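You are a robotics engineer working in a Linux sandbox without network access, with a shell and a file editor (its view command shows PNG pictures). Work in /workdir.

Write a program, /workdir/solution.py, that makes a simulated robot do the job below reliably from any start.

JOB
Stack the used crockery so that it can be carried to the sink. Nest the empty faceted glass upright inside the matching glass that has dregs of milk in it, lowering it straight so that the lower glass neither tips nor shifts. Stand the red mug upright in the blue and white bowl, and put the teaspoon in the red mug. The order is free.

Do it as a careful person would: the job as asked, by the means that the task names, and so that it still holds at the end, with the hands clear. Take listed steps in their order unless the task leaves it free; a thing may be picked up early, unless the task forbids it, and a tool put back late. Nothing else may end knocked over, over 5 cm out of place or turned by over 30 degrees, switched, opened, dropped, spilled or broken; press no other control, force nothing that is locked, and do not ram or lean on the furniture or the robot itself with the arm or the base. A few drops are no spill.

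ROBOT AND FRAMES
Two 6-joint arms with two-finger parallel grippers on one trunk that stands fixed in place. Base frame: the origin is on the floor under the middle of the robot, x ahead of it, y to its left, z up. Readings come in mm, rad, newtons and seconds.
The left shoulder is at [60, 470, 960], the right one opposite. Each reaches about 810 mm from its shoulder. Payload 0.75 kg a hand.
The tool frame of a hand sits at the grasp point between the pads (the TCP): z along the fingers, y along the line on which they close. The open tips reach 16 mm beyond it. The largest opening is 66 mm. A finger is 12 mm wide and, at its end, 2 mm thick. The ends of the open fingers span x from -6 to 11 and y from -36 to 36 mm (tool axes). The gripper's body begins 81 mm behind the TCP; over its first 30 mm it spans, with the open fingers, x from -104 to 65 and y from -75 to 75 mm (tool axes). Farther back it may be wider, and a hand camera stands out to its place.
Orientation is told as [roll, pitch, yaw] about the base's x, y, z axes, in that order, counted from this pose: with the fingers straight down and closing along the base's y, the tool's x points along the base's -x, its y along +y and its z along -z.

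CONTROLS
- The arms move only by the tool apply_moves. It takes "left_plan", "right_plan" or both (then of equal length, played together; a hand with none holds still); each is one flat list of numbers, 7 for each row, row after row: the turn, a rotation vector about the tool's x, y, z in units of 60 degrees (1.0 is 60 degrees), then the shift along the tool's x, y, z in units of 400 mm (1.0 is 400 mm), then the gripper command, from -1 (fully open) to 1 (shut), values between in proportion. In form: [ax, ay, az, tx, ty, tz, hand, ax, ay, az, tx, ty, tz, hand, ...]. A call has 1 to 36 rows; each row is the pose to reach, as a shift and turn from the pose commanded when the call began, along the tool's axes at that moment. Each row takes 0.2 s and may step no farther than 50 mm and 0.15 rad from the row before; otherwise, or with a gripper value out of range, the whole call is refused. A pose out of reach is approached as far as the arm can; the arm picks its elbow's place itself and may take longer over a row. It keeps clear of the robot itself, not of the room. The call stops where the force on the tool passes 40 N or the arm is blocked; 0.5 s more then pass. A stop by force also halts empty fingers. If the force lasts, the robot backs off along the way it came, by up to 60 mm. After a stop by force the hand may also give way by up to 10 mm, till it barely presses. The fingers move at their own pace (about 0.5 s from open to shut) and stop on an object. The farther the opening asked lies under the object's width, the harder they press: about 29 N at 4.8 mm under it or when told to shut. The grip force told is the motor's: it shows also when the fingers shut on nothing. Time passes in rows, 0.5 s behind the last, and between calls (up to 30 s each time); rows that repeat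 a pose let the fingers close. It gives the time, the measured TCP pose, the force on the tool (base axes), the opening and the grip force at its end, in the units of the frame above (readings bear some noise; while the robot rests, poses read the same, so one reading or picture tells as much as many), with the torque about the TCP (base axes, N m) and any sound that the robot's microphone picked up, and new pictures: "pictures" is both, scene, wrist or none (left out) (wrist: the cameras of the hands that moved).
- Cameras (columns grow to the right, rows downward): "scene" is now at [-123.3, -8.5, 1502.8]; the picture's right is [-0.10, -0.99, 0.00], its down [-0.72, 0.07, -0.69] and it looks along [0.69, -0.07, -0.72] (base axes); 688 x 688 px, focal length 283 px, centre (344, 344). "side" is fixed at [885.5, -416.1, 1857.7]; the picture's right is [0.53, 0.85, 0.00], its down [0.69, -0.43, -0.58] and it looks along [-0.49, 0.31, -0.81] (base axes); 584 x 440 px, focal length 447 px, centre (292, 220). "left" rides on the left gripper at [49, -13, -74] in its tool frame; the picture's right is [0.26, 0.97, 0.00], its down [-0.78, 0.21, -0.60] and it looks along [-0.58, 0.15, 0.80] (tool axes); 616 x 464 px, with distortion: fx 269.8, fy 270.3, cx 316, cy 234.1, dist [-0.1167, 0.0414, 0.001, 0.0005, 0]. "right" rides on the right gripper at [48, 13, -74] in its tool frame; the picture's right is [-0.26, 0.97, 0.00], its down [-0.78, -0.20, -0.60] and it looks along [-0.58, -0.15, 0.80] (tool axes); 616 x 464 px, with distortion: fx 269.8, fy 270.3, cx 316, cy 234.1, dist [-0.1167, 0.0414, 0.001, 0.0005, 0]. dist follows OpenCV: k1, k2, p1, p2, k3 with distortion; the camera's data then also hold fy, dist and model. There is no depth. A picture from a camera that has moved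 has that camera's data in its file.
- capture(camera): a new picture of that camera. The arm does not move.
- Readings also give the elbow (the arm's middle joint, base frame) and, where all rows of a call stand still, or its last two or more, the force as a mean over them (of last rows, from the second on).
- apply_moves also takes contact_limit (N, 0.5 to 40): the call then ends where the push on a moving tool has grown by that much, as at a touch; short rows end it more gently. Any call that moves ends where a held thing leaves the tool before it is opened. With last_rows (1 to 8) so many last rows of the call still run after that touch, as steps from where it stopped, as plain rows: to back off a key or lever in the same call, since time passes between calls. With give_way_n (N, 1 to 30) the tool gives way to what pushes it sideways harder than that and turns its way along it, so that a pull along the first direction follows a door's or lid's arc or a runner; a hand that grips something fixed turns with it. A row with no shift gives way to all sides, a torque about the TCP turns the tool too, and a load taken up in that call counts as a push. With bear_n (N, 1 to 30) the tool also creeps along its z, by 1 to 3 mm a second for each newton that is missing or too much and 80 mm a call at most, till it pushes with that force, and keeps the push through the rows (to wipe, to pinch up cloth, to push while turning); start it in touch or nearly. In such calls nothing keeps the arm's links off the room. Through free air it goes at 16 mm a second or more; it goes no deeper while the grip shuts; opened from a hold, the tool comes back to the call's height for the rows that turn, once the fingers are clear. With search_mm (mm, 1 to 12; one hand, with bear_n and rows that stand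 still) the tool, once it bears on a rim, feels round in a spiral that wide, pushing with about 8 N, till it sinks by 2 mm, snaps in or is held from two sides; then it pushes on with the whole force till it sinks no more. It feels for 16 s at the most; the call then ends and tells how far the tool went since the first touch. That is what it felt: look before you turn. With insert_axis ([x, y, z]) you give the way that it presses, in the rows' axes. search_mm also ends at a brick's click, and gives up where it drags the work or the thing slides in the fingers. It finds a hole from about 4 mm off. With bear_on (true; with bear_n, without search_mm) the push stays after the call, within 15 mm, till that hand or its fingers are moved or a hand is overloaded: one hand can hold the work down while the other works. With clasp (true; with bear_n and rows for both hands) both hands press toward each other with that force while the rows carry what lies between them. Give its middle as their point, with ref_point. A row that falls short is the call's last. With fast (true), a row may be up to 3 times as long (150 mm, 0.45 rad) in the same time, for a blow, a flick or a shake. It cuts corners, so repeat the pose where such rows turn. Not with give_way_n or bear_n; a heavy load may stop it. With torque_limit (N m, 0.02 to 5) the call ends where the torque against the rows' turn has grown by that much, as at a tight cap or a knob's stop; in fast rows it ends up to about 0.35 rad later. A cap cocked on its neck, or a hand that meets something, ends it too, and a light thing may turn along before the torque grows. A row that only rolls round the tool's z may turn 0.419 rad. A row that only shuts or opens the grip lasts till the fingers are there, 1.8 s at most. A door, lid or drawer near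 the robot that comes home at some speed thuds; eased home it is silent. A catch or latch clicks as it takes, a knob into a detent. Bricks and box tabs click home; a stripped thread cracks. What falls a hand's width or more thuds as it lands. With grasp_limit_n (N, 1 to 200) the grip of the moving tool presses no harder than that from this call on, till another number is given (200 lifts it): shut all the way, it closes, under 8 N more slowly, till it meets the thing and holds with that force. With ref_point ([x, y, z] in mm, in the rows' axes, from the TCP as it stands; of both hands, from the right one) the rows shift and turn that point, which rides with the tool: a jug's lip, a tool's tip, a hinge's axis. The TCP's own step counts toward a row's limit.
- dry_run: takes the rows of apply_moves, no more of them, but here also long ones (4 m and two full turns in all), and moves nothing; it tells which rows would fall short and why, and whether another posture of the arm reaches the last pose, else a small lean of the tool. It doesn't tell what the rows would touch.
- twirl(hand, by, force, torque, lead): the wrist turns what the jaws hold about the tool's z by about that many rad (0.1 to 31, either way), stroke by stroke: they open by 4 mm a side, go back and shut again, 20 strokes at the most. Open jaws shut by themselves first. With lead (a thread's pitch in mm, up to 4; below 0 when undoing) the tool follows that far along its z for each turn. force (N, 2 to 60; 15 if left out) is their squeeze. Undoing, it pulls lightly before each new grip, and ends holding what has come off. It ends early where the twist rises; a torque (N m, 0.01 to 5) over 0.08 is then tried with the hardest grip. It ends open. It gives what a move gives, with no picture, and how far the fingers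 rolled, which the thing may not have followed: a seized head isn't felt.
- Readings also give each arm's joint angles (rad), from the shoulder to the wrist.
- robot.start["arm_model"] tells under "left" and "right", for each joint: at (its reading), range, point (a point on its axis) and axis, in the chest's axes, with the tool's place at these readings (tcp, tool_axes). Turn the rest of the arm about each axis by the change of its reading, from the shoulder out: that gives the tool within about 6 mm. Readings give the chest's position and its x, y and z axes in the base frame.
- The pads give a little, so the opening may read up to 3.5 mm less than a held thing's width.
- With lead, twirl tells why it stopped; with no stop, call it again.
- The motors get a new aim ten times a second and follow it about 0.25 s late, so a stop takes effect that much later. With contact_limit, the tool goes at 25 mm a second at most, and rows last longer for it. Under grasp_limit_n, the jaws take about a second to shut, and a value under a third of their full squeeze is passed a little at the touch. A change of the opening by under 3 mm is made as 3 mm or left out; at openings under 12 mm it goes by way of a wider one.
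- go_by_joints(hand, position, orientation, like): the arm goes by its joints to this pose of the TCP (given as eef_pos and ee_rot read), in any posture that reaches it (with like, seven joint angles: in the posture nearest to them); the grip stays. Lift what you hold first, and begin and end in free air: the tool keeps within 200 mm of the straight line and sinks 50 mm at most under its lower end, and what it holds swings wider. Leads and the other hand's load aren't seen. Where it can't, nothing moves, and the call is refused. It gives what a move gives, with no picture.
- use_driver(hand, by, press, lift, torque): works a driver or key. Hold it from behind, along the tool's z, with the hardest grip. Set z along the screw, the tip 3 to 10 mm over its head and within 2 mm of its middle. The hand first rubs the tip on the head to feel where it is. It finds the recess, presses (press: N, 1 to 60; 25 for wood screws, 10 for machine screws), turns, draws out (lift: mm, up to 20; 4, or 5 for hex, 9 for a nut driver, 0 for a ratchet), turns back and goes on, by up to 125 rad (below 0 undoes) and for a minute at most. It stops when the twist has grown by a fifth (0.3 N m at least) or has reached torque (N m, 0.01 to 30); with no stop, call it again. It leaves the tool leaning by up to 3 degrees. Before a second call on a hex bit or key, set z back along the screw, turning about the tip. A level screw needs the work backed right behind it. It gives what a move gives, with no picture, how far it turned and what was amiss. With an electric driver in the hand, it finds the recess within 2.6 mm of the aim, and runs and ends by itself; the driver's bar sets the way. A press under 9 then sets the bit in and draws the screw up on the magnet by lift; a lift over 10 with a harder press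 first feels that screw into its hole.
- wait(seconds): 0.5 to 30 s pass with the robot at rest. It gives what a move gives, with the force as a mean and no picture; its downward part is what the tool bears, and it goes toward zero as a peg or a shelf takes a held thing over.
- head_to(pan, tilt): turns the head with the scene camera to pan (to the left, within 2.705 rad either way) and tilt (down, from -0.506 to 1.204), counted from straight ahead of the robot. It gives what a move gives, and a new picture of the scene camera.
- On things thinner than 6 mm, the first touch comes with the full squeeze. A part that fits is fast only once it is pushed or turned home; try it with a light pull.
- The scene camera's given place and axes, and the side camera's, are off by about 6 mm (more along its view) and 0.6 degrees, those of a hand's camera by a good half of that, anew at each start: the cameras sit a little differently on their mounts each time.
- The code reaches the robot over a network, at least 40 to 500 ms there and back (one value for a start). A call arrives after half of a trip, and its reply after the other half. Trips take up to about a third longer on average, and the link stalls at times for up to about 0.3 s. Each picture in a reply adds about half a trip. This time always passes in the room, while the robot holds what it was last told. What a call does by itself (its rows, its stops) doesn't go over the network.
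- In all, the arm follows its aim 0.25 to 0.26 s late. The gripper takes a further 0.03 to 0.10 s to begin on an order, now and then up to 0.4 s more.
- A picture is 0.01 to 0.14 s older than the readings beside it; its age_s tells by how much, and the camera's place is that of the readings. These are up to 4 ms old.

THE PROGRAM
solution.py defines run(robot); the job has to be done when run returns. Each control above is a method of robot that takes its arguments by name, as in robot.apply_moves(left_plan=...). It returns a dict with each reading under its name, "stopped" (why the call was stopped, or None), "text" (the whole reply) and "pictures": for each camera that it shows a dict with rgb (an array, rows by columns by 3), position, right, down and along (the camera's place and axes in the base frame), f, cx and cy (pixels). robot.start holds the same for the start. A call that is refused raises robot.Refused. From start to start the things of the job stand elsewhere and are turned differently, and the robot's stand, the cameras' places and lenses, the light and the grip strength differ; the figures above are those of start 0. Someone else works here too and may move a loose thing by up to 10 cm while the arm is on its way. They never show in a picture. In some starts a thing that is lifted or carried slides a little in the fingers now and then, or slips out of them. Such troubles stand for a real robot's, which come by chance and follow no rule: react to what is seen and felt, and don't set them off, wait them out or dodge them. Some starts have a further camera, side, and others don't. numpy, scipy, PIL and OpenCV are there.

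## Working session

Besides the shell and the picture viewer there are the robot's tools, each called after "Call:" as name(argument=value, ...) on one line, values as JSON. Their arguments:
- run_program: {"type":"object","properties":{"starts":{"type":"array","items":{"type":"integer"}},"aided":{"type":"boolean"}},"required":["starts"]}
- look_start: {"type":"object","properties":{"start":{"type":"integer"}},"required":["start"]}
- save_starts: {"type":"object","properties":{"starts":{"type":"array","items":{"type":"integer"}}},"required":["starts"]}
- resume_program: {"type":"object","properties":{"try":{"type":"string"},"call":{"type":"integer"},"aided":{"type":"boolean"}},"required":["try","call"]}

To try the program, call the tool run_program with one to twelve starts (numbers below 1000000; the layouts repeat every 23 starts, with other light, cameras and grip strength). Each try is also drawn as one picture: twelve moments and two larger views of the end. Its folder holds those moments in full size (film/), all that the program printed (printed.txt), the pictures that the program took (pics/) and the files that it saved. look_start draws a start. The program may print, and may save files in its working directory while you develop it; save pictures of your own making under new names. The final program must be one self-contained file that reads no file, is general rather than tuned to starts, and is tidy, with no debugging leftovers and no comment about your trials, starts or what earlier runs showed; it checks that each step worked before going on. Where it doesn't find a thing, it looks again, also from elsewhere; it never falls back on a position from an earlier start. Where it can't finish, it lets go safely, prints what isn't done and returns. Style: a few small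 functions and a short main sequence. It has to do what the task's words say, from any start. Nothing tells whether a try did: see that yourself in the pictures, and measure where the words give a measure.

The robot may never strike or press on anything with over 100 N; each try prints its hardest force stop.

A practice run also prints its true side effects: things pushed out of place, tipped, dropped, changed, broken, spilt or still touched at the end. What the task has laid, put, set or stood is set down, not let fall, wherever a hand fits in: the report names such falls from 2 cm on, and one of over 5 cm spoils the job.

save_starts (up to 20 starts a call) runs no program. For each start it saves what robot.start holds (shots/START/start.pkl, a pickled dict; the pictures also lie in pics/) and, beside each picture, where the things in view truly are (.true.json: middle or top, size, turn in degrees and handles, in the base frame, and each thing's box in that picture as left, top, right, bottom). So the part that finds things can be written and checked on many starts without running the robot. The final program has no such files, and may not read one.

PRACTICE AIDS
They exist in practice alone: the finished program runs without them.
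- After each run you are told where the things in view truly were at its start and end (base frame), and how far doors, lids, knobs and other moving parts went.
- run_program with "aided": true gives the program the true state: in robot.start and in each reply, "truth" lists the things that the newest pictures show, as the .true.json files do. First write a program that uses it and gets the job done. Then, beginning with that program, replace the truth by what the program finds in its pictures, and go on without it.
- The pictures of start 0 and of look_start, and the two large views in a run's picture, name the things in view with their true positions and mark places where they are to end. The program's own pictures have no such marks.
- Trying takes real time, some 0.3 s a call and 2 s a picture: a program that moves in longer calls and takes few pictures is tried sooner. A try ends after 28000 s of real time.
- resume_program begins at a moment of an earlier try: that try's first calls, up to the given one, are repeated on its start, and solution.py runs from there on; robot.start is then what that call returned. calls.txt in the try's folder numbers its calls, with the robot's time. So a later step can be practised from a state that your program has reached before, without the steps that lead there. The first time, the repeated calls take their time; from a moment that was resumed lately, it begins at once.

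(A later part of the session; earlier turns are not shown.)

Call:
run_program(starts=[4,1], aided=true)

```text
start 4: the program ran to its end; ended at 856 s after 438 calls; force stops 0; side effects: none; picture: runs/010_start4/film.png
truly, at the start (base frame, mm): faceted glass middle [348.0, -135.0, 965.0], turned -56.0 degrees; faceted glass middle [443.0, -378.0, 965.0], turned 24.0 degrees; mug middle [399.0, 5.0, 967.0], turned -72.0 degrees; cereal bowl middle [403.0, 349.0, 954.0], turned 119.0 degrees; teaspoon middle [298.0, 128.0, 927.0], turned -99.0 degrees; black probe middle [545.0, 478.0, 926.0], turned -90.0 degrees; red probe middle [570.0, 478.0, 926.0], turned -90.0 degrees; hob screw middle [590.0, -460.0, 928.0], turned -90.0 degrees; hob screw middle [586.0, -550.0, 923.0], turned -87.0 degrees; hob screw middle [612.0, -518.0, 923.0], turned 47.0 degrees; plug fuse middle [619.0, 455.0, 923.0], turned -82.0 degrees; black test lead middle [584.0, 635.0, 923.0]; red test lead middle [608.0, 595.0, 923.0]; blanking cap middle [620.0, -330.0, 944.0], turned -90.0 degrees; gas union middle [620.0, -330.0, 935.0], turned -90.0 degrees; insulating tape middle [600.0, -680.0, 929.0], turned -90.0 degrees
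truly, at the end (base frame, mm): faceted glass middle [442.0, -380.0, 992.0], turned -78.0 degrees; faceted glass middle [442.0, -380.0, 965.0], turned 25.0 degrees; mug middle [401.0, 335.0, 980.0], turned -95.0 degrees; cereal bowl middle [403.0, 348.0, 954.0], turned 119.0 degrees; teaspoon middle [423.0, 368.0, 1003.0], turned -150.0 degrees; black probe middle [545.0, 478.0, 926.0], turned -90.0 degrees; red probe middle [570.0, 478.0, 926.0], turned -90.0 degrees; hob screw middle [590.0, -460.0, 928.0], turned -90.0 degrees; hob screw middle [586.0, -550.0, 923.0], turned -87.0 degrees; hob screw middle [612.0, -518.0, 923.0], turned 47.0 degrees; plug fuse middle [619.0, 455.0, 923.0], turned -82.0 degrees; black test lead middle [584.0, 635.0, 923.0]; red test lead middle [608.0, 595.0, 923.0]; blanking cap middle [620.0, -330.0, 944.0], turned -90.0 degrees; gas union middle [620.0, -330.0, 935.0], turned -90.0 degrees; spanner middle [595.0, 265.0, 923.0], turned -42.0 degrees
truly, parts that move: tool drawer slides from 0 (shut) to 420 (open) mm: 0 at the start, 0 to 0 on the way, 0 at the end; multimeter dial turns from -90 (shut) to 90 (open) degrees: 0 at the start, 0 to 0 on the way, 0 at the end
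0.] true yaw -91.0 tilt 0
 v82 c385 teaspoon: a=0.56 [338.  41. 920.] yaw -88 tilt 0.0 d [-2.  3.  0.] | err [1. 2. 0.] true yaw -91.0 tilt 0
 v83 c387 teaspoon: a=0.50 [340.  40. 920.] yaw -90 tilt 0.0 d [ 2. -1.  0.] | err [3. 1. 0.] true yaw -91.0 tilt 0
  located teaspoon [340.  40. 920.] yaw -90 tilt 0.0 | err [3. 1. 0.] true yaw -91.0 tilt 0
PLAN t756 teaspoon left tilt -25 [-0.8  0.2  1.7 -0.3  0.9  1. ]  [ 1.9 -0.1 -0.  -3.6  0.9 -3. ] [-0.4 -0.8  0.9] 64
 v84 c389 teaspoon: a=0.57 [338.  44. 920.] yaw -87 tilt 0.0 d [-2.  4.  0.] | err [1. 5. 0.] true yaw -91.0 tilt 0
 v85 c391 teaspoon: a=0.58 [337.  46. 920.] yaw -89 tilt 0.0 d [-1.  2.  0.] | err [0. 7. 0.] true yaw -91.0 tilt 0
   settle c393 off [ 0.9  0.3  0.7 -0.2  0.1  0.5]
   lower c401 left 3.1 gap 28.2 956:0.8,0.4,-0.1/8 952:0.0,1.0,0.6/7 949:0.5,0.9,0.1/8 946:-0.6,0.9,-1.5/7 943:-0.3,0.6,-1.2/5 940:0.8,-0.8,0.0/1 937:-0.0,-0.9,1.4/10 935:-0.0,-0.8,3.1/9
 v86 c405 HELD teaspoon: a=0.58 [334.7  47.9 930.6] yaw -89 tilt 0.8 hold [-39.1   0.   38.3] chg [0. 0. 0. 0. 0. 0.] | err [ 1.7  6.9 -1.4] true yaw -90.0 tilt 1
 v87 c406 HELD teaspoon: a=0.58 [334.7  47.9 930.6] yaw -89 tilt 0.8 hold [-39.1   0.   38.3] chg [0. 0. 0. 0. 0. 0.] | err [ 1.7  6.9 -1.4] true yaw -90.0 tilt 1
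 v88 c409 HELD teaspoon: a=0.58 [ 307.6  355.4 1122. ] yaw -165 tilt 67.4 hold [-39.1   0.   38.3] chg [0. 0. 0. 0. 0. 0.] | err [ 4.6  2.4 11. ] true yaw -166.0 tilt 71
 v88 c409 red mug: a=1.00 [ 397.7  357.6 1033.5] yaw -96 tilt 1.7 d [-2.5  1.7  1.8] | err [-5.   2.6  6. ] true yaw -95.0 tilt 3
 v89 c411 HELD teaspoon: a=1.00 [ 414.3  370.  1122.2] yaw -149 tilt 67.8 hold [-39.1   0.   38.3] chg [0. 0. 0. 0. 0. 0.] | err [ 3.3  5.  11.2] true yaw -150.0 tilt 71
   settle c413 off [ 0.4 -0.1 -0.7  0.  -0.1 -0.1]
   lower c431 left 1.3 gap 8.2 1158:0.1,0.2,-0.4/9 1150:-0.0,0.4,-0.9/10 1142:-0.3,0.1,0.2/9 1134:0.3,0.9,1.2/8 1126:-0.0,0.0,-0.3/7 1118:-0.2,0.7,1.1/6 1110:-0.3,0.6,0.2/9 1102:0.8,-0.2,1.2/8 1094:0.1,0.7,0.1/8 1088:-0.5,0.7,0.4/7 1083:-0.0,0.3,0.7/8 1079:-0.3,1.2,-1.0/7 1076:0.1,0.2,0.3/7 1073:-0.0,-0.3,-0.6/6 1070:-0.2,0.0,-1.0/8 1067:-0.3,0.2,0.6/7 1064:1.4,0.6,0.7/9 1064:1.0,0.4,1.3/6
  let go 8.2 [ 416.9  368.1 1010.4] yaw -149 tilt 68.3
  IS_IN teaspoon True [('faceted glass', [442.0, -380.0, 992.0], 0), ('faceted glass', [442.0, -380.0, 965.0], 0), ('mug', [401.0, 335.0, 980.0], 4), ('cereal bowl', [403.0, 348.0, 954.0], 0), ('teaspoon', [423.0, 368.0, 1003.0], 68)]
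END t 856.4 calls 438 real 1136

start 1: the program ran to its end; ended at 589 s after 323 calls; force stops 0; side effects: none; picture: runs/010_start1/film.png
truly, at the start (base frame, mm): faceted glass middle [385.0, -42.0, 965.0], turned 0.0 degrees; faceted glass middle [464.0, -300.0, 965.0], turned -175.0 degrees; mug middle [415.0, 207.0, 967.0], turned -90.0 degrees; cereal bowl middle [304.0, 398.0, 954.0], turned 148.0 degrees; teaspoon middle [267.0, 196.0, 927.0], turned -129.0 degrees; hob screw middle [536.0, -500.0, 923.0], turned -87.0 degrees; hob screw middle [540.0, -410.0, 928.0], turned -90.0 degrees; hob screw middle [562.0, -468.0, 923.0], turned 47.0 degrees; insulating tape middle [550.0, -630.0, 929.0], turned -90.0 degrees; spanner middle [525.0, 160.0, 924.0], turned -107.0 degrees; blanking cap middle [570.0, -280.0, 944.0], turned -90.0 degrees; gas union middle [570.0, -280.0, 935.0], turned -90.0 degrees; spanner middle [545.0, 315.0, 923.0], turned -42.0 degrees; tool drawer middle [465.0, -431.0, 774.0], slid to 0.0 (shut 0.0, open 420.0); hob screw middle [654.0, -430.0, 932.0], turned -90.0 degrees; screw dish middle [670.0, -430.0, 933.0], turned -90.0 degrees
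truly, at the end (base frame, mm): faceted glass middle [465.0, -300.0, 995.0], turned -49.0 degrees; faceted glass middle [465.0, -300.0, 965.0], turned -175.0 degrees; mug middle [305.0, 385.0, 980.0], turned -88.0 degrees; cereal bowl middle [304.0, 398.0, 954.0], turned 148.0 degrees; teaspoon middle [310.0, 378.0, 1007.0], turned 107.0 degrees; black probe middle [495.0, 528.0, 926.0], turned -90.0 degrees; red probe middle [520.0, 528.0, 926.0], turned -90.0 degrees; hob screw middle [536.0, -500.0, 923.0], turned -87.0 degrees; hob screw middle [540.0, -410.0, 928.0], turned -90.0 degrees; hob screw middle [562.0, -468.0, 923.0], turned 47.0 degrees; plug fuse middle [569.0, 505.0, 923.0], turned -82.0 degrees; insulating tape middle [550.0, -630.0, 929.0], turned -90.0 degrees; spanner middle [545.0, 315.0, 923.0], turned -42.0 degrees; red test lead middle [558.0, 645.0, 923.0]; black test lead middle [534.0, 685.0, 923.0]; blanking cap middle [570.0, -280.0, 944.0], turned -90.0 degrees
truly, parts that move: tool drawer slides from 0 (shut) to 420 (open) mm: 0 at the start, 0 to 0 on the way, 0 at the end
4 c271 teaspoon: a=0.54 [384. 201. 920.] yaw -28 tilt 0.0 d [-6.  0.  0.] | err [-3.  7.  0.] true yaw -31.0 tilt 0
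 v65 c273 teaspoon: a=0.67 [390. 198. 920.] yaw -29 tilt 0.0 d [ 6. -3.  0.] | err [3. 4. 0.] true yaw -31.0 tilt 0
  located teaspoon [390. 198. 920.] yaw -29 tilt 0.0 | err [3. 4. 0.] true yaw -31.0 tilt 0
PLAN t500 teaspoon left tilt -20 [-0.8 -0.   2.1  0.2  0.7 -0.3]  [ 1.2 -0.2  0.2 -2.3  0.4 -1.3] [-0.9  0.   0.7] 59
 v66 c275 teaspoon: a=0.63 [389. 198. 920.] yaw -31 tilt 0.0 d [-1.  0.  0.] | err [2. 4. 0.] true yaw -31.0 tilt 0
 v67 c277 teaspoon: a=0.65 [392. 197. 920.] yaw -31 tilt 0.0 d [ 3. -1.  0.] | err [5. 3. 0.] true yaw -31.0 tilt 0
   settle c279 off [-0.4 -0.2  0.5 -0.2 -0.1 -0.3]
   lower c287 left 2.8 gap 27.8 956:-0.4,-0.6,-0.1/6 952:-0.1,0.6,0.2/4 948:-0.2,0.4,0.4/7 945:-0.2,-0.6,-0.6/7 942:-0.0,-0.1,0.0/7 939:0.2,-0.7,-0.8/7 936:0.2,-0.4,1.4/6 935:0.4,-0.4,2.8/16
 v68 c291 HELD teaspoon: a=0.65 [391.2 197.3 931.4] yaw -31 tilt 0.7 hold [-41.1   0.   33.8] chg [ 0.  0.  0.  0. -0.  0.] | err [ 3.2  0.3 -0.6] true yaw -33.0 tilt 5
 v69 c292 HELD teaspoon: a=0.65 [391.2 197.3 931.4] yaw -31 tilt 0.7 hold [-41.1   0.   33.8] chg [ 0.  0.  0.  0. -0.  0.] | err [ 3.2  0.3 -0.6] true yaw -33.0 tilt 5
 v70 c295 HELD teaspoon: a=0.65 [ 301.7  305.3 1121.9] yaw 92 tilt 67.7 hold [-41.1   0.   33.8] chg [ 0.  0.  0.  0. -0.  0.] | err [-1.3 -2.7  1.9] true yaw 92.0 tilt 72
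 v70 c295 red mug: a=0.97 [ 300.5  403.  1029. ] yaw -88 tilt 0.6 d [-0.5 -0.4 -2.6] | err [-3.8 -1.   1.5] true yaw -88.0 tilt 1
 v71 c297 HELD teaspoon: a=0.97 [ 306.5  383.  1115.8] yaw 105 tilt 68.2 hold [-41.1   0.   33.8] chg [ 0.  0.  0.  0. -0.  0.] | err [-2.5  2.   1.8] true yaw 106.0 tilt 78
   settle c298 off [-0.1  0.7 -1.   0.1  0.1  0.3]
   lower c316 left -1.1 gap 8.1 1152:-0.3,0.3,-0.3/5 1144:0.2,0.7,0.7/7 1136:0.7,-0.0,-0.5/6 1128:0.2,-0.1,-0.2/6 1120:-0.9,-0.2,0.2/6 1112:-1.2,0.6,0.5/7 1104:0.5,-0.8,2.0/6 1096:0.0,0.9,-0.5/6 1088:-0.2,-0.5,0.3/6 1082:0.1,0.6,-0.6/6 1077:0.1,0.3,-0.2/6 1073:-0.6,-0.4,0.1/6 1070:-0.2,-0.1,0.8/7 1067:0.1,0.2,0.1/6 1064:-0.0,0.1,0.5/5 1061:-0.4,-0.3,-1.2/6 1058:0.1,0.6,-0.5/6 1058:0.9,0.2,-1.1/3
  let go 8.1 [ 306.6  383.2 1003.4] yaw 106 tilt 68.1
  IS_IN teaspoon True [('faceted glass', [465.0, -300.0, 995.0], 1), ('faceted glass', [465.0, -300.0, 965.0], 0), ('mug', [305.0, 385.0, 980.0], 1), ('cereal bowl', [304.0, 398.0, 954.0], 0), ('teaspoon', [310.0, 378.0, 1007.0], 75)]
END t 588.9 calls 323 real 770
```

```bash
cd /workdir && cut -c1-230 runs/010_start4/printed.txt | grep -v "^   settle" | sed 's/\(lower c[0-9]* left [-0-9.]* gap [0-9.]*\).*\( [^ ]* [^ ]* [^ ]*\)$/\1 .. \2/'
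```

```text
overview bowl [array([406., 347.]), array([404., 347.])]
overview red mug [array([398.,  16.]), array([ 482., -101.]), array([535., -72.])]
overview glass with milk [array([ 453., -392.])]
overview empty glass [array([ 350., -142.]), array([407.,  19.]), array([468., 537.])]
overview teaspoon [array([295., 125.]), array([589., 264.]), array([584., 126.])]
calib left 3 [ 1.9 -0.1  0.  -3.6  1.1 -2.6] [-3.   0.8  7. ]
calib right 3 [-0.1  0.1  0.3  0.1 -0.2 -1.4] [-0.5  0.5 -0.8]
 v6 c21 glass with milk: a=0.88 [ 442.4 -377.9 1010. ] yaw -0 tilt 0.0 d [0.5 0.1 0. ] | err [-0.6  0.1  0. ] true yaw 24.0 tilt 0
 v7 c23 glass with milk: a=0.87 [ 442.8 -376.8 1010. ] yaw 0 tilt 0.0 d [ 0.4  1.1 -0. ] | err [-0.2  1.2 -0. ] true yaw 24.0 tilt 0
  located glass with milk [ 442.8 -376.8 1010. ] yaw 0 tilt 0.0 | err [-0.2  1.2 -0. ] true yaw 24.0 tilt 0
 v8 c25 empty glass: a=0.89 [ 347.2 -133.9 1010. ] yaw -0 tilt 0.0 d [-0.5  0.3  0. ] | err [-0.8  1.1  0. ] true yaw -56.0 tilt 0
 v9 c27 empty glass: a=0.83 [ 347.3 -132.9 1010. ] yaw -0 tilt 0.0 d [ 0.1  1.  -0. ] | err [-0.7  2.1  0. ] true yaw -56.0 tilt 0
  located empty glass [ 347.3 -132.9 1010. ] yaw -0 tilt 0.0 | err [-0.7  2.1  0. ] true yaw -56.0 tilt 0
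PLAN t50 empty glass right tilt 0 [0.9 0.2 1.5 0.  1.4 2.2]  [-0.   0.5  0.3  0.  -0.2 -1.1] [ 0.1  0.2 -6.2] 14
 v10 c29 empty glass: a=0.84 [ 347.9 -132.4 1010. ] yaw 0 tilt 0.0 d [ 0.6  0.5 -0. ] | err [-0.1  2.6 -0. ] true yaw -56.0 tilt 0
 v11 c31 empty glass: a=0.95 [ 347.8 -132.5 1010. ] yaw 0 tilt 0.0 d [-0.1 -0.1  0. ] | err [-0.2  2.5  0. ] true yaw -56.0 tilt 0
   lower c41 left -0.4 gap 28.0 ..  1015:0.8,-0.4,-1.3/5 1012:0.4,-0.2,0.6/5 1010:0.3,0.3,-0.4/5
 v12 c45 HELD empty glass: a=0.90 [ 343.1 -131.3 1023.6] yaw 0 tilt 0.4 hold [ 5.7 37.5 -2.2] chg [ 2.2 -2.7 -1.8 -0.7 -0.3 -0.1] | err [-1.9  2.7  2.6] true yaw -50.0 tilt 1
 v13 c46 HELD empty glass: a=0.88 [ 342.9 -131.4 1023.8] yaw 0 tilt 0.4 hold [ 5.7 37.2 -2.4] chg [-0.1 -0.3 -0.2 -0.1  0.1  0. ] | err [-2.1  1.6  1.8] true yaw -50.0 tilt 1
 v14 c49 HELD empty glass: a=0.93 [ 537.5 -430.2 1127.2] yaw -45 tilt 1.0 hold [ 5.2 37.2 -3.1] chg [-0.4 -0.1 -0.7  0.3  0.4  0.7] | err [0.5 0.8 2.2] true yaw -95.0 tilt 1
 v14 c49 glass with milk: a=0.91 [ 445. -378. 1010.] yaw 0 tilt 0.0 d [ 2.3 -1.2  0. ] | err [2. 0. 0.] true yaw 24.0 tilt 0
 v15 c51 HELD empty glass: a=0.92 [ 448.3 -378.4 1118.9] yaw -46 tilt 0.8 hold [ 5.7 37.9 -2.2] chg [ 0.5  0.7  0.9  0.3 -0.7  0.6] | err [1.3 1.6 2.9] true yaw -95.0 tilt 1
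   lower c63 left 18.9 gap 2.8 ..  1049:-0.5,0.1,0.1/6 1044:-0.2,0.1,1.7/6 1040:-0.4,0.3,3.
Trouble: the empty glass does not come to rest where it should.
   lower c70 left 11.5 gap 2.8 ..  1011:1.7,-0.5,0.9/5 1008:0.6,-0.1,1.4/5 1005:0.5,0.1,4.2/20
  let go 2.8 [ 419.5 -200.  1011.7] yaw -30 tilt 0.4
 v16 c76 glass with milk: a=0.94 [ 442.6 -377.7 1010. ] yaw 0 tilt 0.0 d [ 0.1 -0.2  0. ] | err [-0.4  0.3  0. ] true yaw 24.0 tilt 0
 v17 c78 glass with milk: a=0.79 [ 444.4 -377.3 1010. ] yaw 0 tilt 0.0 d [ 1.8  0.4 -0. ] | err [ 1.4  0.7 -0. ] true yaw 24.0 tilt 0
  located glass with milk [ 444.4 -377.3 1010. ] yaw 0 tilt 0.0 | err [ 1.4  0.7 -0. ] true yaw 24.0 tilt 0
 v18 c80 empty glass: a=0.92 [ 420.3 -200.6 1010. ] yaw -0 tilt 0.0 d [0.8 0.4 0. ] | err [-0.7  1.4  0. ] true yaw -79.0 tilt 0
 v19 c82 empty glass: a=0.81 [ 420.8 -200.2 1010. ] yaw -0 tilt 0.0 d [ 0.5  0.4 -0. ] | err [-0.2  1.8 -0. ] true yaw -79.0 tilt 0
  located empty glass [ 420.8 -200.2 1010. ] yaw -0 tilt 0.0 | err [-0.2  1.8 -0. ] true yaw -79.0 tilt 0
PLAN t155 empty glass right tilt 0 [0.7 0.2 1.5 0.  1.5 2. ]  [-0.1  0.5  0.2  0.1 -0.1 -1.1] [ 0.1  0.4 -5.7] 32
 v20 c84 empty glass: a=0.81 [ 421.  -199.8 1010. ] yaw -0 tilt 0.0 d [ 0.2  0.5 -0. ] | err [ 0.   2.2 -0. ] true yaw -79.0 tilt 0
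 v21 c86 empty glass: a=0.89 [ 421.1 -200.2 1010. ] yaw -0 tilt 0.0 d [ 0.1 -0.4  0. ] | err [0.1 1.8 0. ] true yaw -79.0 tilt 0
   lower c97 left -0.1 gap 27.8 ..  1014:0.7,-0.2,1.0/8 1011:-0.0,0.1,-1.8/3 1010:0.1,-0.6,-0.1/-7
 v22 c101 HELD empty glass: a=0.85 [ 416.3 -199.2 1023.4] yaw 1 tilt 0.1 hold [ 5.6 37.4 -1.2] chg [ 2.1 -2.8 -1.1 -0.7  0.1 -0.7] | err [-0.7  1.8  2.4] true yaw -76.0 tilt 1
 v23 c102 HELD empty glass: a=0.88 [ 416.1 -199.2 1023.4] yaw 0 tilt 0.1 hold [ 5.7 37.2 -1.2] chg [ 0.1 -0.1  0.  -0.1  0.   0.7] | err [-0.9  1.8  1.4] true yaw -76.0 tilt 1
 v24 c105 HELD empty glass: a=0.95 [ 540.4 -430.4 1124.6] yaw -30 tilt 1.9 hold [ 5.1 37.4  1.2] chg [-0.6  0.2  2.4  0.8  1.5  0.2] | err [ 1.4 -0.4  1.6] true yaw -105.0 tilt 2
 v24 c105 glass with milk: a=0.77 [ 445.5 -378.4 1010. ] yaw -0 tilt 0.0 d [ 1.1 -1.1  0. ] | err [ 2.5 -0.4  0. ] true yaw 24.0 tilt 0
 v25 c107 HELD empty glass: a=0.93 [ 445.8 -380.  1118. ] yaw -45 tilt 0.5 hold [ 5.  37.6  1.7] chg [-0.1  0.2  0.5 -0.1 -0.4  0.2] | err [1.8 2.  2. ] true yaw -120.0 tilt 1
   lower c118 left 18.5 gap 2.5 ..  1053:0.1,0.0,0.1/5 1048:-0.4,0.0,0.7/6 1044:-0.6,0
Trouble: the empty glass does not come to rest where it should.
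   lower c126 left 11.4 gap 2.5 ..  1015:-0.2,-0.7,2.3/4 1012:-0.3,-0.5,1.5/12 1009:-0.2,-0.4,4.5/11
  let go 2.5 [ 418.9 -200.4 1011.7] yaw 0 tilt 0.5
 v26 c132 glass with milk: a=0.93 [ 440.  -378.8 1010. ] yaw -0 tilt 0.0 d [0.  0.6 0. ] | err [-0.   0.2  0. ] true yaw 25.0 tilt 0
 v27 c134 glass with milk: a=0.87 [ 441.2 -378.  1010. ] yaw -0 tilt 0.0 d [ 1.2  0.8 -0. ] | err [ 1.2  1.  -0. ] true yaw 25.0 tilt 0
  located glass with milk [ 441.2 -378.  1010. ] yaw -0 tilt 0.0 | err [ 1.2  1.  -0. ] true yaw 25.0 tilt 0
 v28 c136 empty glass: a=0.91 [ 419.9 -201.2 1010. ] yaw 0 tilt 0.0 d [ 0.4 -0.2  0. ] | err [-0.1  0.8  0. ] true yaw -75.0 tilt 0
 v29 c138 empty glass: a=0.82 [ 419.8 -200.4 1010. ] yaw 0 tilt 0.0 d [-0.1  0.8 -0. ] | err [-0.2  1.6 -0. ] true yaw -75.0 tilt 0
  located empty glass [ 419.8 -200.4 1010. ] yaw 0 tilt 0.0 | err [-0.2  1.6 -0. ] true yaw -75.0 tilt 0
PLAN t261 empty glass right tilt 0 [0.7 0.2 1.5 0.  1.5 2. ]  [-0.1  0.5  0.3  0.  -0.2 -1.1] [ 0.1  0.4 -6. ] 49
 v30 c140 empty glass: a=0.77 [ 421.7 -201.  1010. ] yaw 0 tilt 0.0 d [ 1.9 -0.6 -0. ] | err [ 1.7  1.  -0. ] true yaw -75.0 tilt 0
 v31 c142 empty glass: a=0.86 [ 420.4 -200.8 1010. ] yaw 0 tilt 0.0 d [-1.3  0.2  0. ] | err [ 0.4  1.2 -0. ] true yaw -75.0 tilt 0
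   lower c152 left -1.4 gap 27.5 ..  1014:1.4,0.5,0.9/4 1011:0.9,0.6,0.1/5 1010:0.5,0.3,-1.4/5
 v32 c156 HELD empty glass: a=0.86 [ 417.2 -201.9 1020.4] yaw 1 tilt 0.5 hold [ 4.3 37.7  0.3] chg [ 0.8 -2.5  1.7 -0.  -0.2 -0.7] | err [-0.8  1.1  1.4] true yaw -75.0 tilt 1
 v33 c157 HELD empty glass: a=0.86 [ 417.1 -201.9 1020.5] yaw 1 tilt 0.6 hold [ 4.3 37.6  0.2] chg [ 0.1 -0.1 -0.1  0.  -0.   0.1] | err [-0.9  1.1  1.5] true yaw -75.0 tilt 1
 v34 c160 HELD empty glass: a=0.91 [ 535.8 -432.7 1125.4] yaw -30 tilt 0.5 hold [ 4.2 37.6 -0.1] chg [-0.1  0.  -0.3  0.3  0.3 -0. ] | err [0.8 0.3 2.4] true yaw -105.0 tilt 1
 v34 c160 glass with milk: a=0.77 [ 441.6 -379.4 1010. ] yaw -0 tilt 0.0 d [ 0.4 -1.4  0. ] | err [ 1.6 -0.4 -0. ] true yaw 25.0 tilt 0
 v35 c162 HELD empty glass: a=0.96 [ 442.4 -379.5 1119.1] yaw -45 tilt 0.1 hold [ 4.2 37.8 -0. ] chg [-0.1  0.1  0.  -0.1 -0.2 -0.3] | err [1.4 0.5 3.1] true yaw -121.0 tilt 1
   lower c174 left 17.6 gap 2.5 ..  1051:-0.5,-0.2,0.8/6 1046:-0.2,-0.4,1.4/6 1042:-1.1,1.4,
  let go 2.5 [ 440.5 -377.8 1044.8] yaw -45 tilt 0.6
 v36 c180 empty glass: a=0.72 [ 439.9 -379.6 1010. ] yaw -45 tilt 0.0 d [ -1.6  -0.3 -27. ] | err [-1.1 -0.6 -0. ] true yaw 24.0 tilt 0
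  IS_IN empty glass False [('faceted glass', [441.0, -379.0, 998.0], 1), ('faceted glass', [441.0, -379.0, 965.0], 0), ('mug', [399.0, 5.0, 967.0], 0), ('cereal bowl', [403.0, 349.0, 954.0], 0), ('teaspoon', [298.0, 128.0, 927.0],
overview glass with milk [array([ 449., -394.]), array([ 491., -416.])]
 v38 c186 glass with milk: a=0.77 [ 439.5 -379.5 1010. ] yaw -0 tilt 0.0 d [-0.6  0.1  0. ] | err [-1.5 -0.5  0. ] true yaw 24.0 tilt 0
 v39 c188 glass with milk: a=0.71 [ 440.8 -378.6 1010. ] yaw -0 tilt 0.0 d [ 1.3  1.  -0. ] | err [-0.2  0.4 -0. ] true yaw 24.0 tilt 0
  located glass with milk [ 440.8 -378.6 1010. ] yaw -0 tilt 0.0 | err [-0.2  0.4 -0. ] true yaw 24.0 tilt 0
 v40 c190 empty glass: a=0.24 None  | err [-74.1   5.9  -0. ] true yaw 24.0 tilt 0
 v40 c190 empty glass: a=0.33 None  | err [-68.1 -28.6  -0. ] true yaw 24.0 tilt 0
 v40 c190 empty glass: a=0.20 None  | err [ 84.9 127.4  -0. ] true yaw 24.0 tilt 0
overview empty glass [array([ 421., -376.]), array([407.,  19.]), array([468., 537.])]
 v41 c194 empty glass: a=0.18 None  | err [-70.3  41.1   0. ] true yaw 24.0 tilt 0
 v41 c194 empty glass: a=0.25 None  | err [-70.3   0.6   0. ] true yaw 24.0 tilt 0
 v41 c194 empty glass: a=0.27 None  | err [-59.8 -39.9   0. ] true yaw 24.0 tilt 0
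 v42 c196 empty glass: a=0.28 None  | err [-102.8  467.5    0. ] true yaw 24.0 tilt 0
 v42 c196 empty glass: a=0.22 None  | err [-155.3  449.5    0. ] true yaw 24.0 tilt 0
 v42 c196 empty glass: a=0.18 None  | err [-39.8 322.    0. ] true yaw 24.0 tilt 0
 v43 c199 empty glass: a=0.07 None  | err [-101.6 1022.5    0. ] true yaw 24.0 tilt 0
 v43 c199 empty glass: a=0.28 None  | err [ 15.4 995.5   0. ] true yaw 24.0 tilt 0
 v43 c199 empty glass: a=0.24 None  | err [ 90.4 976.    0. ] true yaw 24.0 tilt 0
 v44 c202 empty glass: a=0.89 [ 439.6 -379.9 1010. ] yaw -0 tilt 0.0 d [ 0.1 -0.4 -0. ] | err [-1.4 -0.9 -0. ] true yaw 24.0 tilt 0
 v45 c204 empty glass: a=0.91 [ 441.2 -381.2 1039.2] yaw 0 tilt 1.4 d [ 1.6 -1.3 29.2] | err [ 0.2 -2.2 -3.8] true yaw -121.0 tilt 1
  located empty glass [ 441.2 -381.2 1039.2] yaw 0 tilt 1.4 | err [ 0.2 -2.2 -3.8] true yaw -121.0 tilt 1
PLAN t395 empty glass right tilt 0 [ 0.2 -0.   1.7  0.   1.5  1.5]  [-0.1  0.2  0.1  0.   0.1 -1. ] [-0.1  0.4 -2.8] 80
 v46 c206 empty glass: a=0.90 [ 442.5 -380.8 1039.6] yaw 0 tilt 2.4 d [1.3 0.4 0.5] | err [ 1.5 -1.8 -3.4] true yaw -121.0 tilt 1
 v47 c208 empty glass: a=0.93 [ 442.2 -380.9 1041.4] yaw 0 tilt 1.9 d [-0.3 -0.1  1.7] | err [ 1.2 -1.9 -1.6] true yaw -121.0 tilt 1
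   lower c219 left 0.7 gap 27.5 ..  1046:-0.1,0.2,0.8/8 1043:0.4,0.2,1.9/7 1042:-0.1,-0.0,0.7/8
 v48 c223 HELD empty glass: a=0.91 [ 439.5 -382.  1058. ] yaw -2 tilt 1.1 hold [ 2.7 37.4 -2.5] chg [-0.8 -2.8 -3.1 -0.3 -1.6  2.2] | err [-0.5  0.   2. ] true yaw -125.0 tilt 2
 v49 c224 HELD empty glass: a=0.89 [ 439.4 -381.8 1057.8] yaw -2 tilt 1.1 hold [ 2.8 37.4 -2.3] chg [ 0.1 -0.   0.2 -0.  -0.1  0.6] | err [-0.6  0.2  1.8] true yaw -125.0 tilt 2
 v50 c227 HELD empty glass: a=0.84 [ 553.4 -378.7 1122.7] yaw -0 tilt 0.7 hold [ 2.7 37.6 -1.7] chg [-0.1  0.2  0.5  0.3  0.   0.1] | err [-0.6  0.3  0.7] true yaw -123.0 tilt 2
 v50 c227 glass with milk: a=0.87 [ 440.5 -380.7 1010. ] yaw -0 tilt 0.0 d [-0.3 -2.1  0. ] | err [0.5 0.3 0. ] true yaw 23.0 tilt 0
 v51 c229 HELD empty glass: a=0.96 [ 440.1 -381.4 1119. ] yaw 45 tilt 0.3 hold [ 2.6 37.3 -1.8] chg [-0.1 -0.2 -0.1 -0.2  0.   0. ] | err [-0.9 -0.4  1. ] true yaw -78.0 tilt 1
   lower c243 left 10.6 gap 2.5 ..  1048:0.2,0.2,1.7/6 1043:-0.4,0.3,0.3/5 1040:0.0,0.2,-0.1
  let go 2.5 [ 440.4 -382.  1037.6] yaw 45 tilt 0.5
 v52 c249 empty glass: a=0.93 [ 439.7 -380.3 1037.1] yaw 45 tilt 3.4 d [-0.9  0.3  0.1] | err [-2.3 -0.3  0.1] true yaw -78.0 tilt 0
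  IS_IN empty glass True [('faceted glass', [442.0, -380.0, 992.0], 0), ('faceted glass', [442.0, -380.0, 965.0], 0), ('mug', [399.0, 5.0, 967.0], 0), ('cereal bowl', [403.0, 349.0, 954.0], 0), ('teaspoon', [298.0, 128.0, 927.0], 
 v53 c252 bowl: a=1.00 [400.5 350.3 988. ] yaw -0 tilt 0.0 d [0.3 0.  0. ] | err [-2.5  1.3  0. ] true yaw 119.0 tilt 0
 v54 c254 bowl: a=1.00 [401.4 350.5 988. ] yaw -0 tilt 0.0 d [ 1.   0.2 -0. ] | err [-1.6  1.5  0. ] true yaw 119.0 tilt 0
  located bowl [401.4 350.5 988. ] yaw -0 tilt 0.0 | err [-1.6  1.5  0. ] true yaw 119.0 tilt 0
 v55 c256 red mug: a=1.00 [ 391.    27.6 1024.1] yaw -0 tilt 0.6 d [-3.2  4.8  9.1] | err [-2.2  4.6  9.6] true yaw -72.0 tilt 0
 v56 c258 red mug: a=0.96 [ 396.    22.5 1015. ] yaw -0 tilt 0.0 d [ 5.  -5.1 -9.1] | err [ 2.8 -0.6  0.5] true yaw -72.0 tilt 0
  located red mug [ 396.    22.5 1015. ] yaw -68 tilt 0.0 | err [ 2.8 -0.6  0.5] true yaw -72.0 tilt 0
PLAN t495 red mug left tilt 10 [-0.9  0.5  0.9 -0.1  1.6 -2. ]  [ 2.   0.2 -0.4 -3.7  1.1 -2.9] [-0.1 -1.2  1. ] 13
 v57 c260 red mug: a=0.74 [ 395.4   21.9 1015. ] yaw -68 tilt 0.0 d [-0.5 -0.6 -0. ] | err [ 2.3 -1.2  0.5] true yaw -72.0 tilt 0
 v58 c262 red mug: a=0.72 [ 395.8   21.3 1015. ] yaw -68 tilt 0.0 d [ 0.3 -0.6 -0. ] | err [ 2.6 -1.8  0.5] true yaw -72.0 tilt 0
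   lower c270 left 15.3 gap 28.0 ..  1033:-0.6,0.6,-0.1/9 1029:0.8,0.6,-2.2/8 1026:0.2,-0.2,3.6/10
Trouble: the fingers do not get round the red mug.
  let go 28.0 None
 v59 c276 bowl: a=0.98 [402.4 349.3 988. ] yaw 0 tilt 0.0 d [ 0.5 -0.2  0. ] | err [-0.6  0.3  0. ] true yaw 119.0 tilt 0
 v60 c278 bowl: a=0.99 [402.3 350.4 988. ] yaw 0 tilt 0.0 d [-0.1  1.1 -0. ] | err [-0.7  1.4  0. ] true yaw 119.0 tilt 0
  located bowl [402.3 350.4 988. ] yaw 0 tilt 0.0 | err [-0.7  1.4  0. ] true yaw 119.0 tilt 0
 v61 c280 red mug: a=1.00 [ 391.    27.9 1025.5] yaw -0 tilt 0.4 d [-3.7  6.1 10.5] | err [-2.1  4.9 11. ] true yaw -72.0 tilt 0
 v62 c282 red mug: a=1.00 [ 392.6   23.7 1023.2] yaw 0 tilt 0.9 d [ 1.6 -4.2 -2.3] | err [-0.5  0.6  8.7] true yaw -72.0 tilt 0
  located red mug [ 392.6   23.7 1023.2] yaw -68 tilt 0.9 | err [-0.5  0.6  8.7] true yaw -72.0 tilt 0
PLAN t546 red mug left tilt 10 [-1.   0.5  0.9 -0.1  1.6 -2.3]  [ 1.9 -0.  -0.  -3.6  0.8 -2.9] [-0.5 -0.8  0.4] 27
 v63 c284 red mug: a=0.70 [ 396.3   22.  1015. ] yaw -68 tilt 0.0 d [ 3.7 -1.7 -8.2] | err [ 3.1 -1.1  0.5] true yaw -72.0 tilt 0
 v64 c286 red mug: a=0.89 [ 395.6   22.4 1015. ] yaw -68 tilt 0.0 d [-0.7  0.4  0. ] | err [ 2.4 -0.7  0.5] true yaw -72.0 tilt 0
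   lower c295 left 7.1 gap 28.0 ..  1024:-0.2,0.1,-3.4/3 1021:-0.2,0.3,0.9/-1 1018:-0.4,-0.1,3.5/8
 v65 c299 HELD red mug: a=1.00 [ 394.7   22.5 1024.2] yaw -67 tilt 2.5 hold [  5.5 -36.2   6.9] chg [ 1.7  1.1 -0.2 -0.1 -2.  -0.1] | err [ 4.6 -1.6  0.7] true yaw -72.0 tilt 2
 v66 c300 HELD red mug: a=1.00 [ 394.6   22.5 1024.4] yaw -67 tilt 2.4 hold [  5.5 -36.1   6.7] chg [-0.   0.1 -0.2 -0.1  0.1 -0. ] | err [ 4.5 -1.5  0.9] true yaw -72.0 tilt 2
 v67 c303 HELD red mug: a=1.00 [ 446.   328.3 1110.8] yaw -74 tilt 0.2 hold [  5.8 -36.4   7. ] chg [ 0.3 -0.3  0.3 -0.7 -0.4 -0.1] | err [0.3 0.6 1.3] true yaw -80.0 tilt 2
 v67 c303 bowl: a=1.00 [401.4 349.2 988. ] yaw 0 tilt 0.0 d [-0.9 -1.2 -0. ] | err [-1.6  0.2  0. ] true yaw 119.0 tilt 0
 v68 c305 HELD red mug: a=1.00 [ 401.3  353.3 1104.5] yaw -90 tilt 0.1 hold [  5.8 -36.6   6.9] chg [ 0.  -0.1 -0.1 -0.4  0.1 -0.1] | err [-0.3 -0.6  1. ] true yaw -95.0 tilt 2
   lower c318 left 9.1 gap 3.5 ..  1042:-0.7,0.9,0.2/6 1038:0.5,0.0,1.7/2 1035:0.1,0.2,-0.0/6
  let go 3.5 [ 401.4  354.8 1028.1] yaw -90 tilt 0.1
 v69 c324 red mug: a=1.00 [ 400.2  356.1 1031.9] yaw -90 tilt 0.6 d [-1.2  2.9  2.9] | err [-2.5  1.1  4.4] true yaw -95.0 tilt 3
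  IS_IN red mug True [('faceted glass', [442.0, -380.0, 992.0], 0), ('faceted glass', [442.0, -380.0, 965.0], 0), ('mug', [401.0, 336.0, 980.0], 3), ('cereal bowl', [403.0, 348.0, 954.0], 0), ('teaspoon', [298.0, 128.0, 927.0], 0)
 v70 c326 red mug: a=1.00 [ 398.2  356.7 1035.6] yaw -0 tilt 0.7 d [-1.   0.1  3.8] | err [-4.5  1.8  8.1] true yaw -95.0 tilt 3
 v71 c328 red mug: a=1.00 [ 401.2  355.6 1031.8] yaw 0 tilt 2.2 d [ 3.  -1.1 -3.8] | err [-1.5  0.7  4.3] true yaw -95.0 tilt 3
  located red mug [ 401.2  355.6 1031.8] yaw -96 tilt 2.2 | err [-1.5  0.7  4.3] true yaw -95.0 tilt 3
 v72 c330 teaspoon: a=0.56 [299.3 127.8 920. ] yaw -99 tilt 0.0 d [-2. -4.  0.] | err [ 1.3 -0.2  0. ] true yaw -99.0 tilt 0
 v73 c332 teaspoon: a=0.65 [300.3 127.8 920. ] yaw -99 tilt 0.0 d [1. 0. 0.] | err [ 2.3 -0.2  0. ] true yaw -99.0 tilt 0
  located teaspoon [300.3 127.8 920. ] yaw -99 tilt 0.0 | err [ 2.3 -0.2  0. ] true yaw -99.0 tilt 0
PLAN t640 teaspoon left tilt -25 [-0.7  0.   2.  -0.4  0.9  1.4]  [ 1.9 -0.  -0.2 -3.6  0.9 -3. ] [-0.4 -0.9  1. ] 47
 v74 c334 teaspoon: a=0.46 [300.3 132.8 920. ] yaw -96 tilt 0.0 d [0. 5. 0.] | err [2.3 4.8 0. ] true yaw -99.0 tilt 0
 v75 c336 teaspoon: a=0.50 [299.3 138.8 920. ] yaw -97 tilt 0.0 d [-1.  6.  0.] | err [ 1.3 10.8  0. ] true yaw -99.0 tilt 0
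   lower c347 left 2.9 gap 26.2 ..  939:-0.2,-0.2,0.3/7 936:0.2,-0.0,2.4/14 935:0.5,-0.1,2.9/19
 v76 c351 HELD teaspoon: a=0.50 [298.5 139.4 930. ] yaw -97 tilt 0.4 hold [-39.2   0.   38.1] chg [0. 0. 0. 0. 0. 0.] | err [ 1.5 10.4  5. ] true yaw -98.0 tilt 5
 v77 c352 HELD teaspoon: a=0.50 [298.5 139.4 930. ] yaw -97 tilt 0.4 hold [-39.2   0.   38.1] chg [0. 0. 0. 0. 0. 0.] | err [ 2.5 10.4  5. ] true yaw -98.0 tilt 6
 v78 c355 HELD teaspoon: a=0.50 [ 308.9  357.7 1122.1] yaw -166 tilt 67.5 hold [-39.2   0.   38.1] chg [0. 0. 0. 0. 0. 0.] | err [ 0.9  1.7 17.1] true yaw -169.0 tilt 75
 v78 c355 red mug: a=1.00 [ 397.3  357.5 1034.5] yaw -96 tilt 1.6 d [-3.9  1.9  2.7] | err [-5.4  2.6  7. ] true yaw -95.0 tilt 3
 v79 c357 HELD teaspoon: a=1.00 [ 415.   367.5 1121.9] yaw -149 tilt 68.1 hold [-39.2   0.   38.1] chg [0. 0. 0. 0. 0. 0.] | err [-1.   3.5 16.9] true yaw -150.0 tilt 77
   lower c366 left 43.8 gap 8.2 ..  1121:-0.1,0.1,-0.4/3 1113:0.2,1.2,1.6/6 1105:-0.6,0.5,3.2/7
Trouble: the teaspoon does not come to rest where it should.
   lower c375 left 0.2 gap 8.2 ..  943:0.9,0.5,0.3/6 940:0.4,0.7,0.3/5 938:-0.2,-0.2,0.2/11
  let go 8.2 [338.7  49.8 920.1] yaw -90 tilt 0.1
 v80 c381 red mug: a=1.00 [ 397.6  357.1 1036.7] yaw 0 tilt 0.5 d [-0.1  0.5  2.2] | err [-5.   2.1  9.2] true yaw -95.0 tilt 3
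 v81 c383 red mug: a=1.00 [ 400.2  355.8 1031.8] yaw 0 tilt 2.1 d [ 2.6 -1.2 -4.9] | err [-2.4  0.9  4.3] true yaw -95.0 tilt 3
  located red mug [ 400.2  355.8 1031.8] yaw -96 tilt 2.1 | err [-2.4  0.9  4.3] true yaw -95.0 tilt 3
 v82 c385 teaspoon: a=0.35 None  | err [  8. -91.   0.] true yaw -91.0 tilt 0
 v82 c385 teaspoon: a=0.56 [338.  41. 920.] yaw -88 tilt 0.0 d [-2.  3.  0.] | err [1. 2. 0.] true yaw -91.0 tilt 0
 v83 c387 teaspoon: a=0.50 [340.  40. 920.] yaw -90 tilt 0.0 d [ 2. -1.  0.] | err [3. 1. 0.] true yaw -91.0 tilt 0
  located teaspoon [340.  40. 920.] yaw -90 tilt 0.0 | err [3. 1. 0.] true yaw -91.0 tilt 0
PLAN t756 teaspoon left tilt -25 [-0.8  0.2  1.7 -0.3  0.9  1. ]  [ 1.9 -0.1 -0.  -3.6  0.9 -3. ] [-0.4 -0.8  0.9] 64
 v84 c389 teaspoon: a=0.57 [338.  44. 920.] yaw -87 tilt 0.0 d [-2.  4.  0.] | err [1. 5. 0.] true yaw -91.0 tilt 0
 v85 c391 teaspoon: a=0.58 [337.  46. 920.] yaw -89 tilt 0.0 d [-1.  2.  0.] | err [0. 7. 0.] true yaw -91.0 tilt 0
   lower c401 left 3.1 gap 28.2 ..  940:0.8,-0.8,0.0/1 937:-0.0,-0.9,1.4/10 935:-0.0,-0.8,3.1/9
 v86 c405 HELD teaspoon: a=0.58 [334.7  47.9 930.6] yaw -89 tilt 0.8 hold [-39.1   0.   38.3] chg [0. 0. 0. 0. 0. 0.] | err [ 1.7  6.9 -1.4] true yaw -90.0 tilt 1
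 v87 c406 HELD teaspoon: a=0.58 [334.7  47.9 930.6] yaw -89 tilt 0.8 hold [-39.1   0.   38.3] chg [0. 0. 0. 0. 0. 0.] | err [ 1.7  6.9 -1.4] true yaw -90.0 tilt 1
 v88 c409 HELD teaspoon: a=0.58 [ 307.6  355.4 1122. ] yaw -165 tilt 67.4 hold [-39.1   0.   38.3] chg [0. 0. 0. 0. 0. 0.] | err [ 4.6  2.4 11. ] true yaw -166.0 tilt 71
 v88 c409 red mug: a=1.00 [ 397.7  357.6 1033.5] yaw -96 tilt 1.7 d [-2.5  1.7  1.8] | err [-5.   2.6  6. ] true yaw -95.0 tilt 3
 v89 c411 HELD teaspoon: a=1.00 [ 414.3  370.  1122.2] yaw -149 tilt 67.8 hold [-39.1   0.   38.3] chg [0. 0. 0. 0. 0. 0.] | err [ 3.3  5.  11.2] true yaw -150.0 tilt 71
   lower c431 left 1.3 gap 8.2 ..  1102:0.8,-0.2,1.2/8 1094:0.1,0.7,0.1/8 1088:-0.5,0.7,0.4/
  let go 8.2 [ 416.9  368.1 1010.4] yaw -149 tilt 68.3
  IS_IN teaspoon True [('faceted glass', [442.0, -380.0, 992.0], 0), ('faceted glass', [442.0, -380.0, 965.0], 0), ('mug', [401.0, 335.0, 980.0], 4), ('cereal bowl', [403.0, 348.0, 954.0], 0), ('teaspoon', [423.0, 368.0, 1003.0], 
END t 856.4 calls 438 real 1136
```

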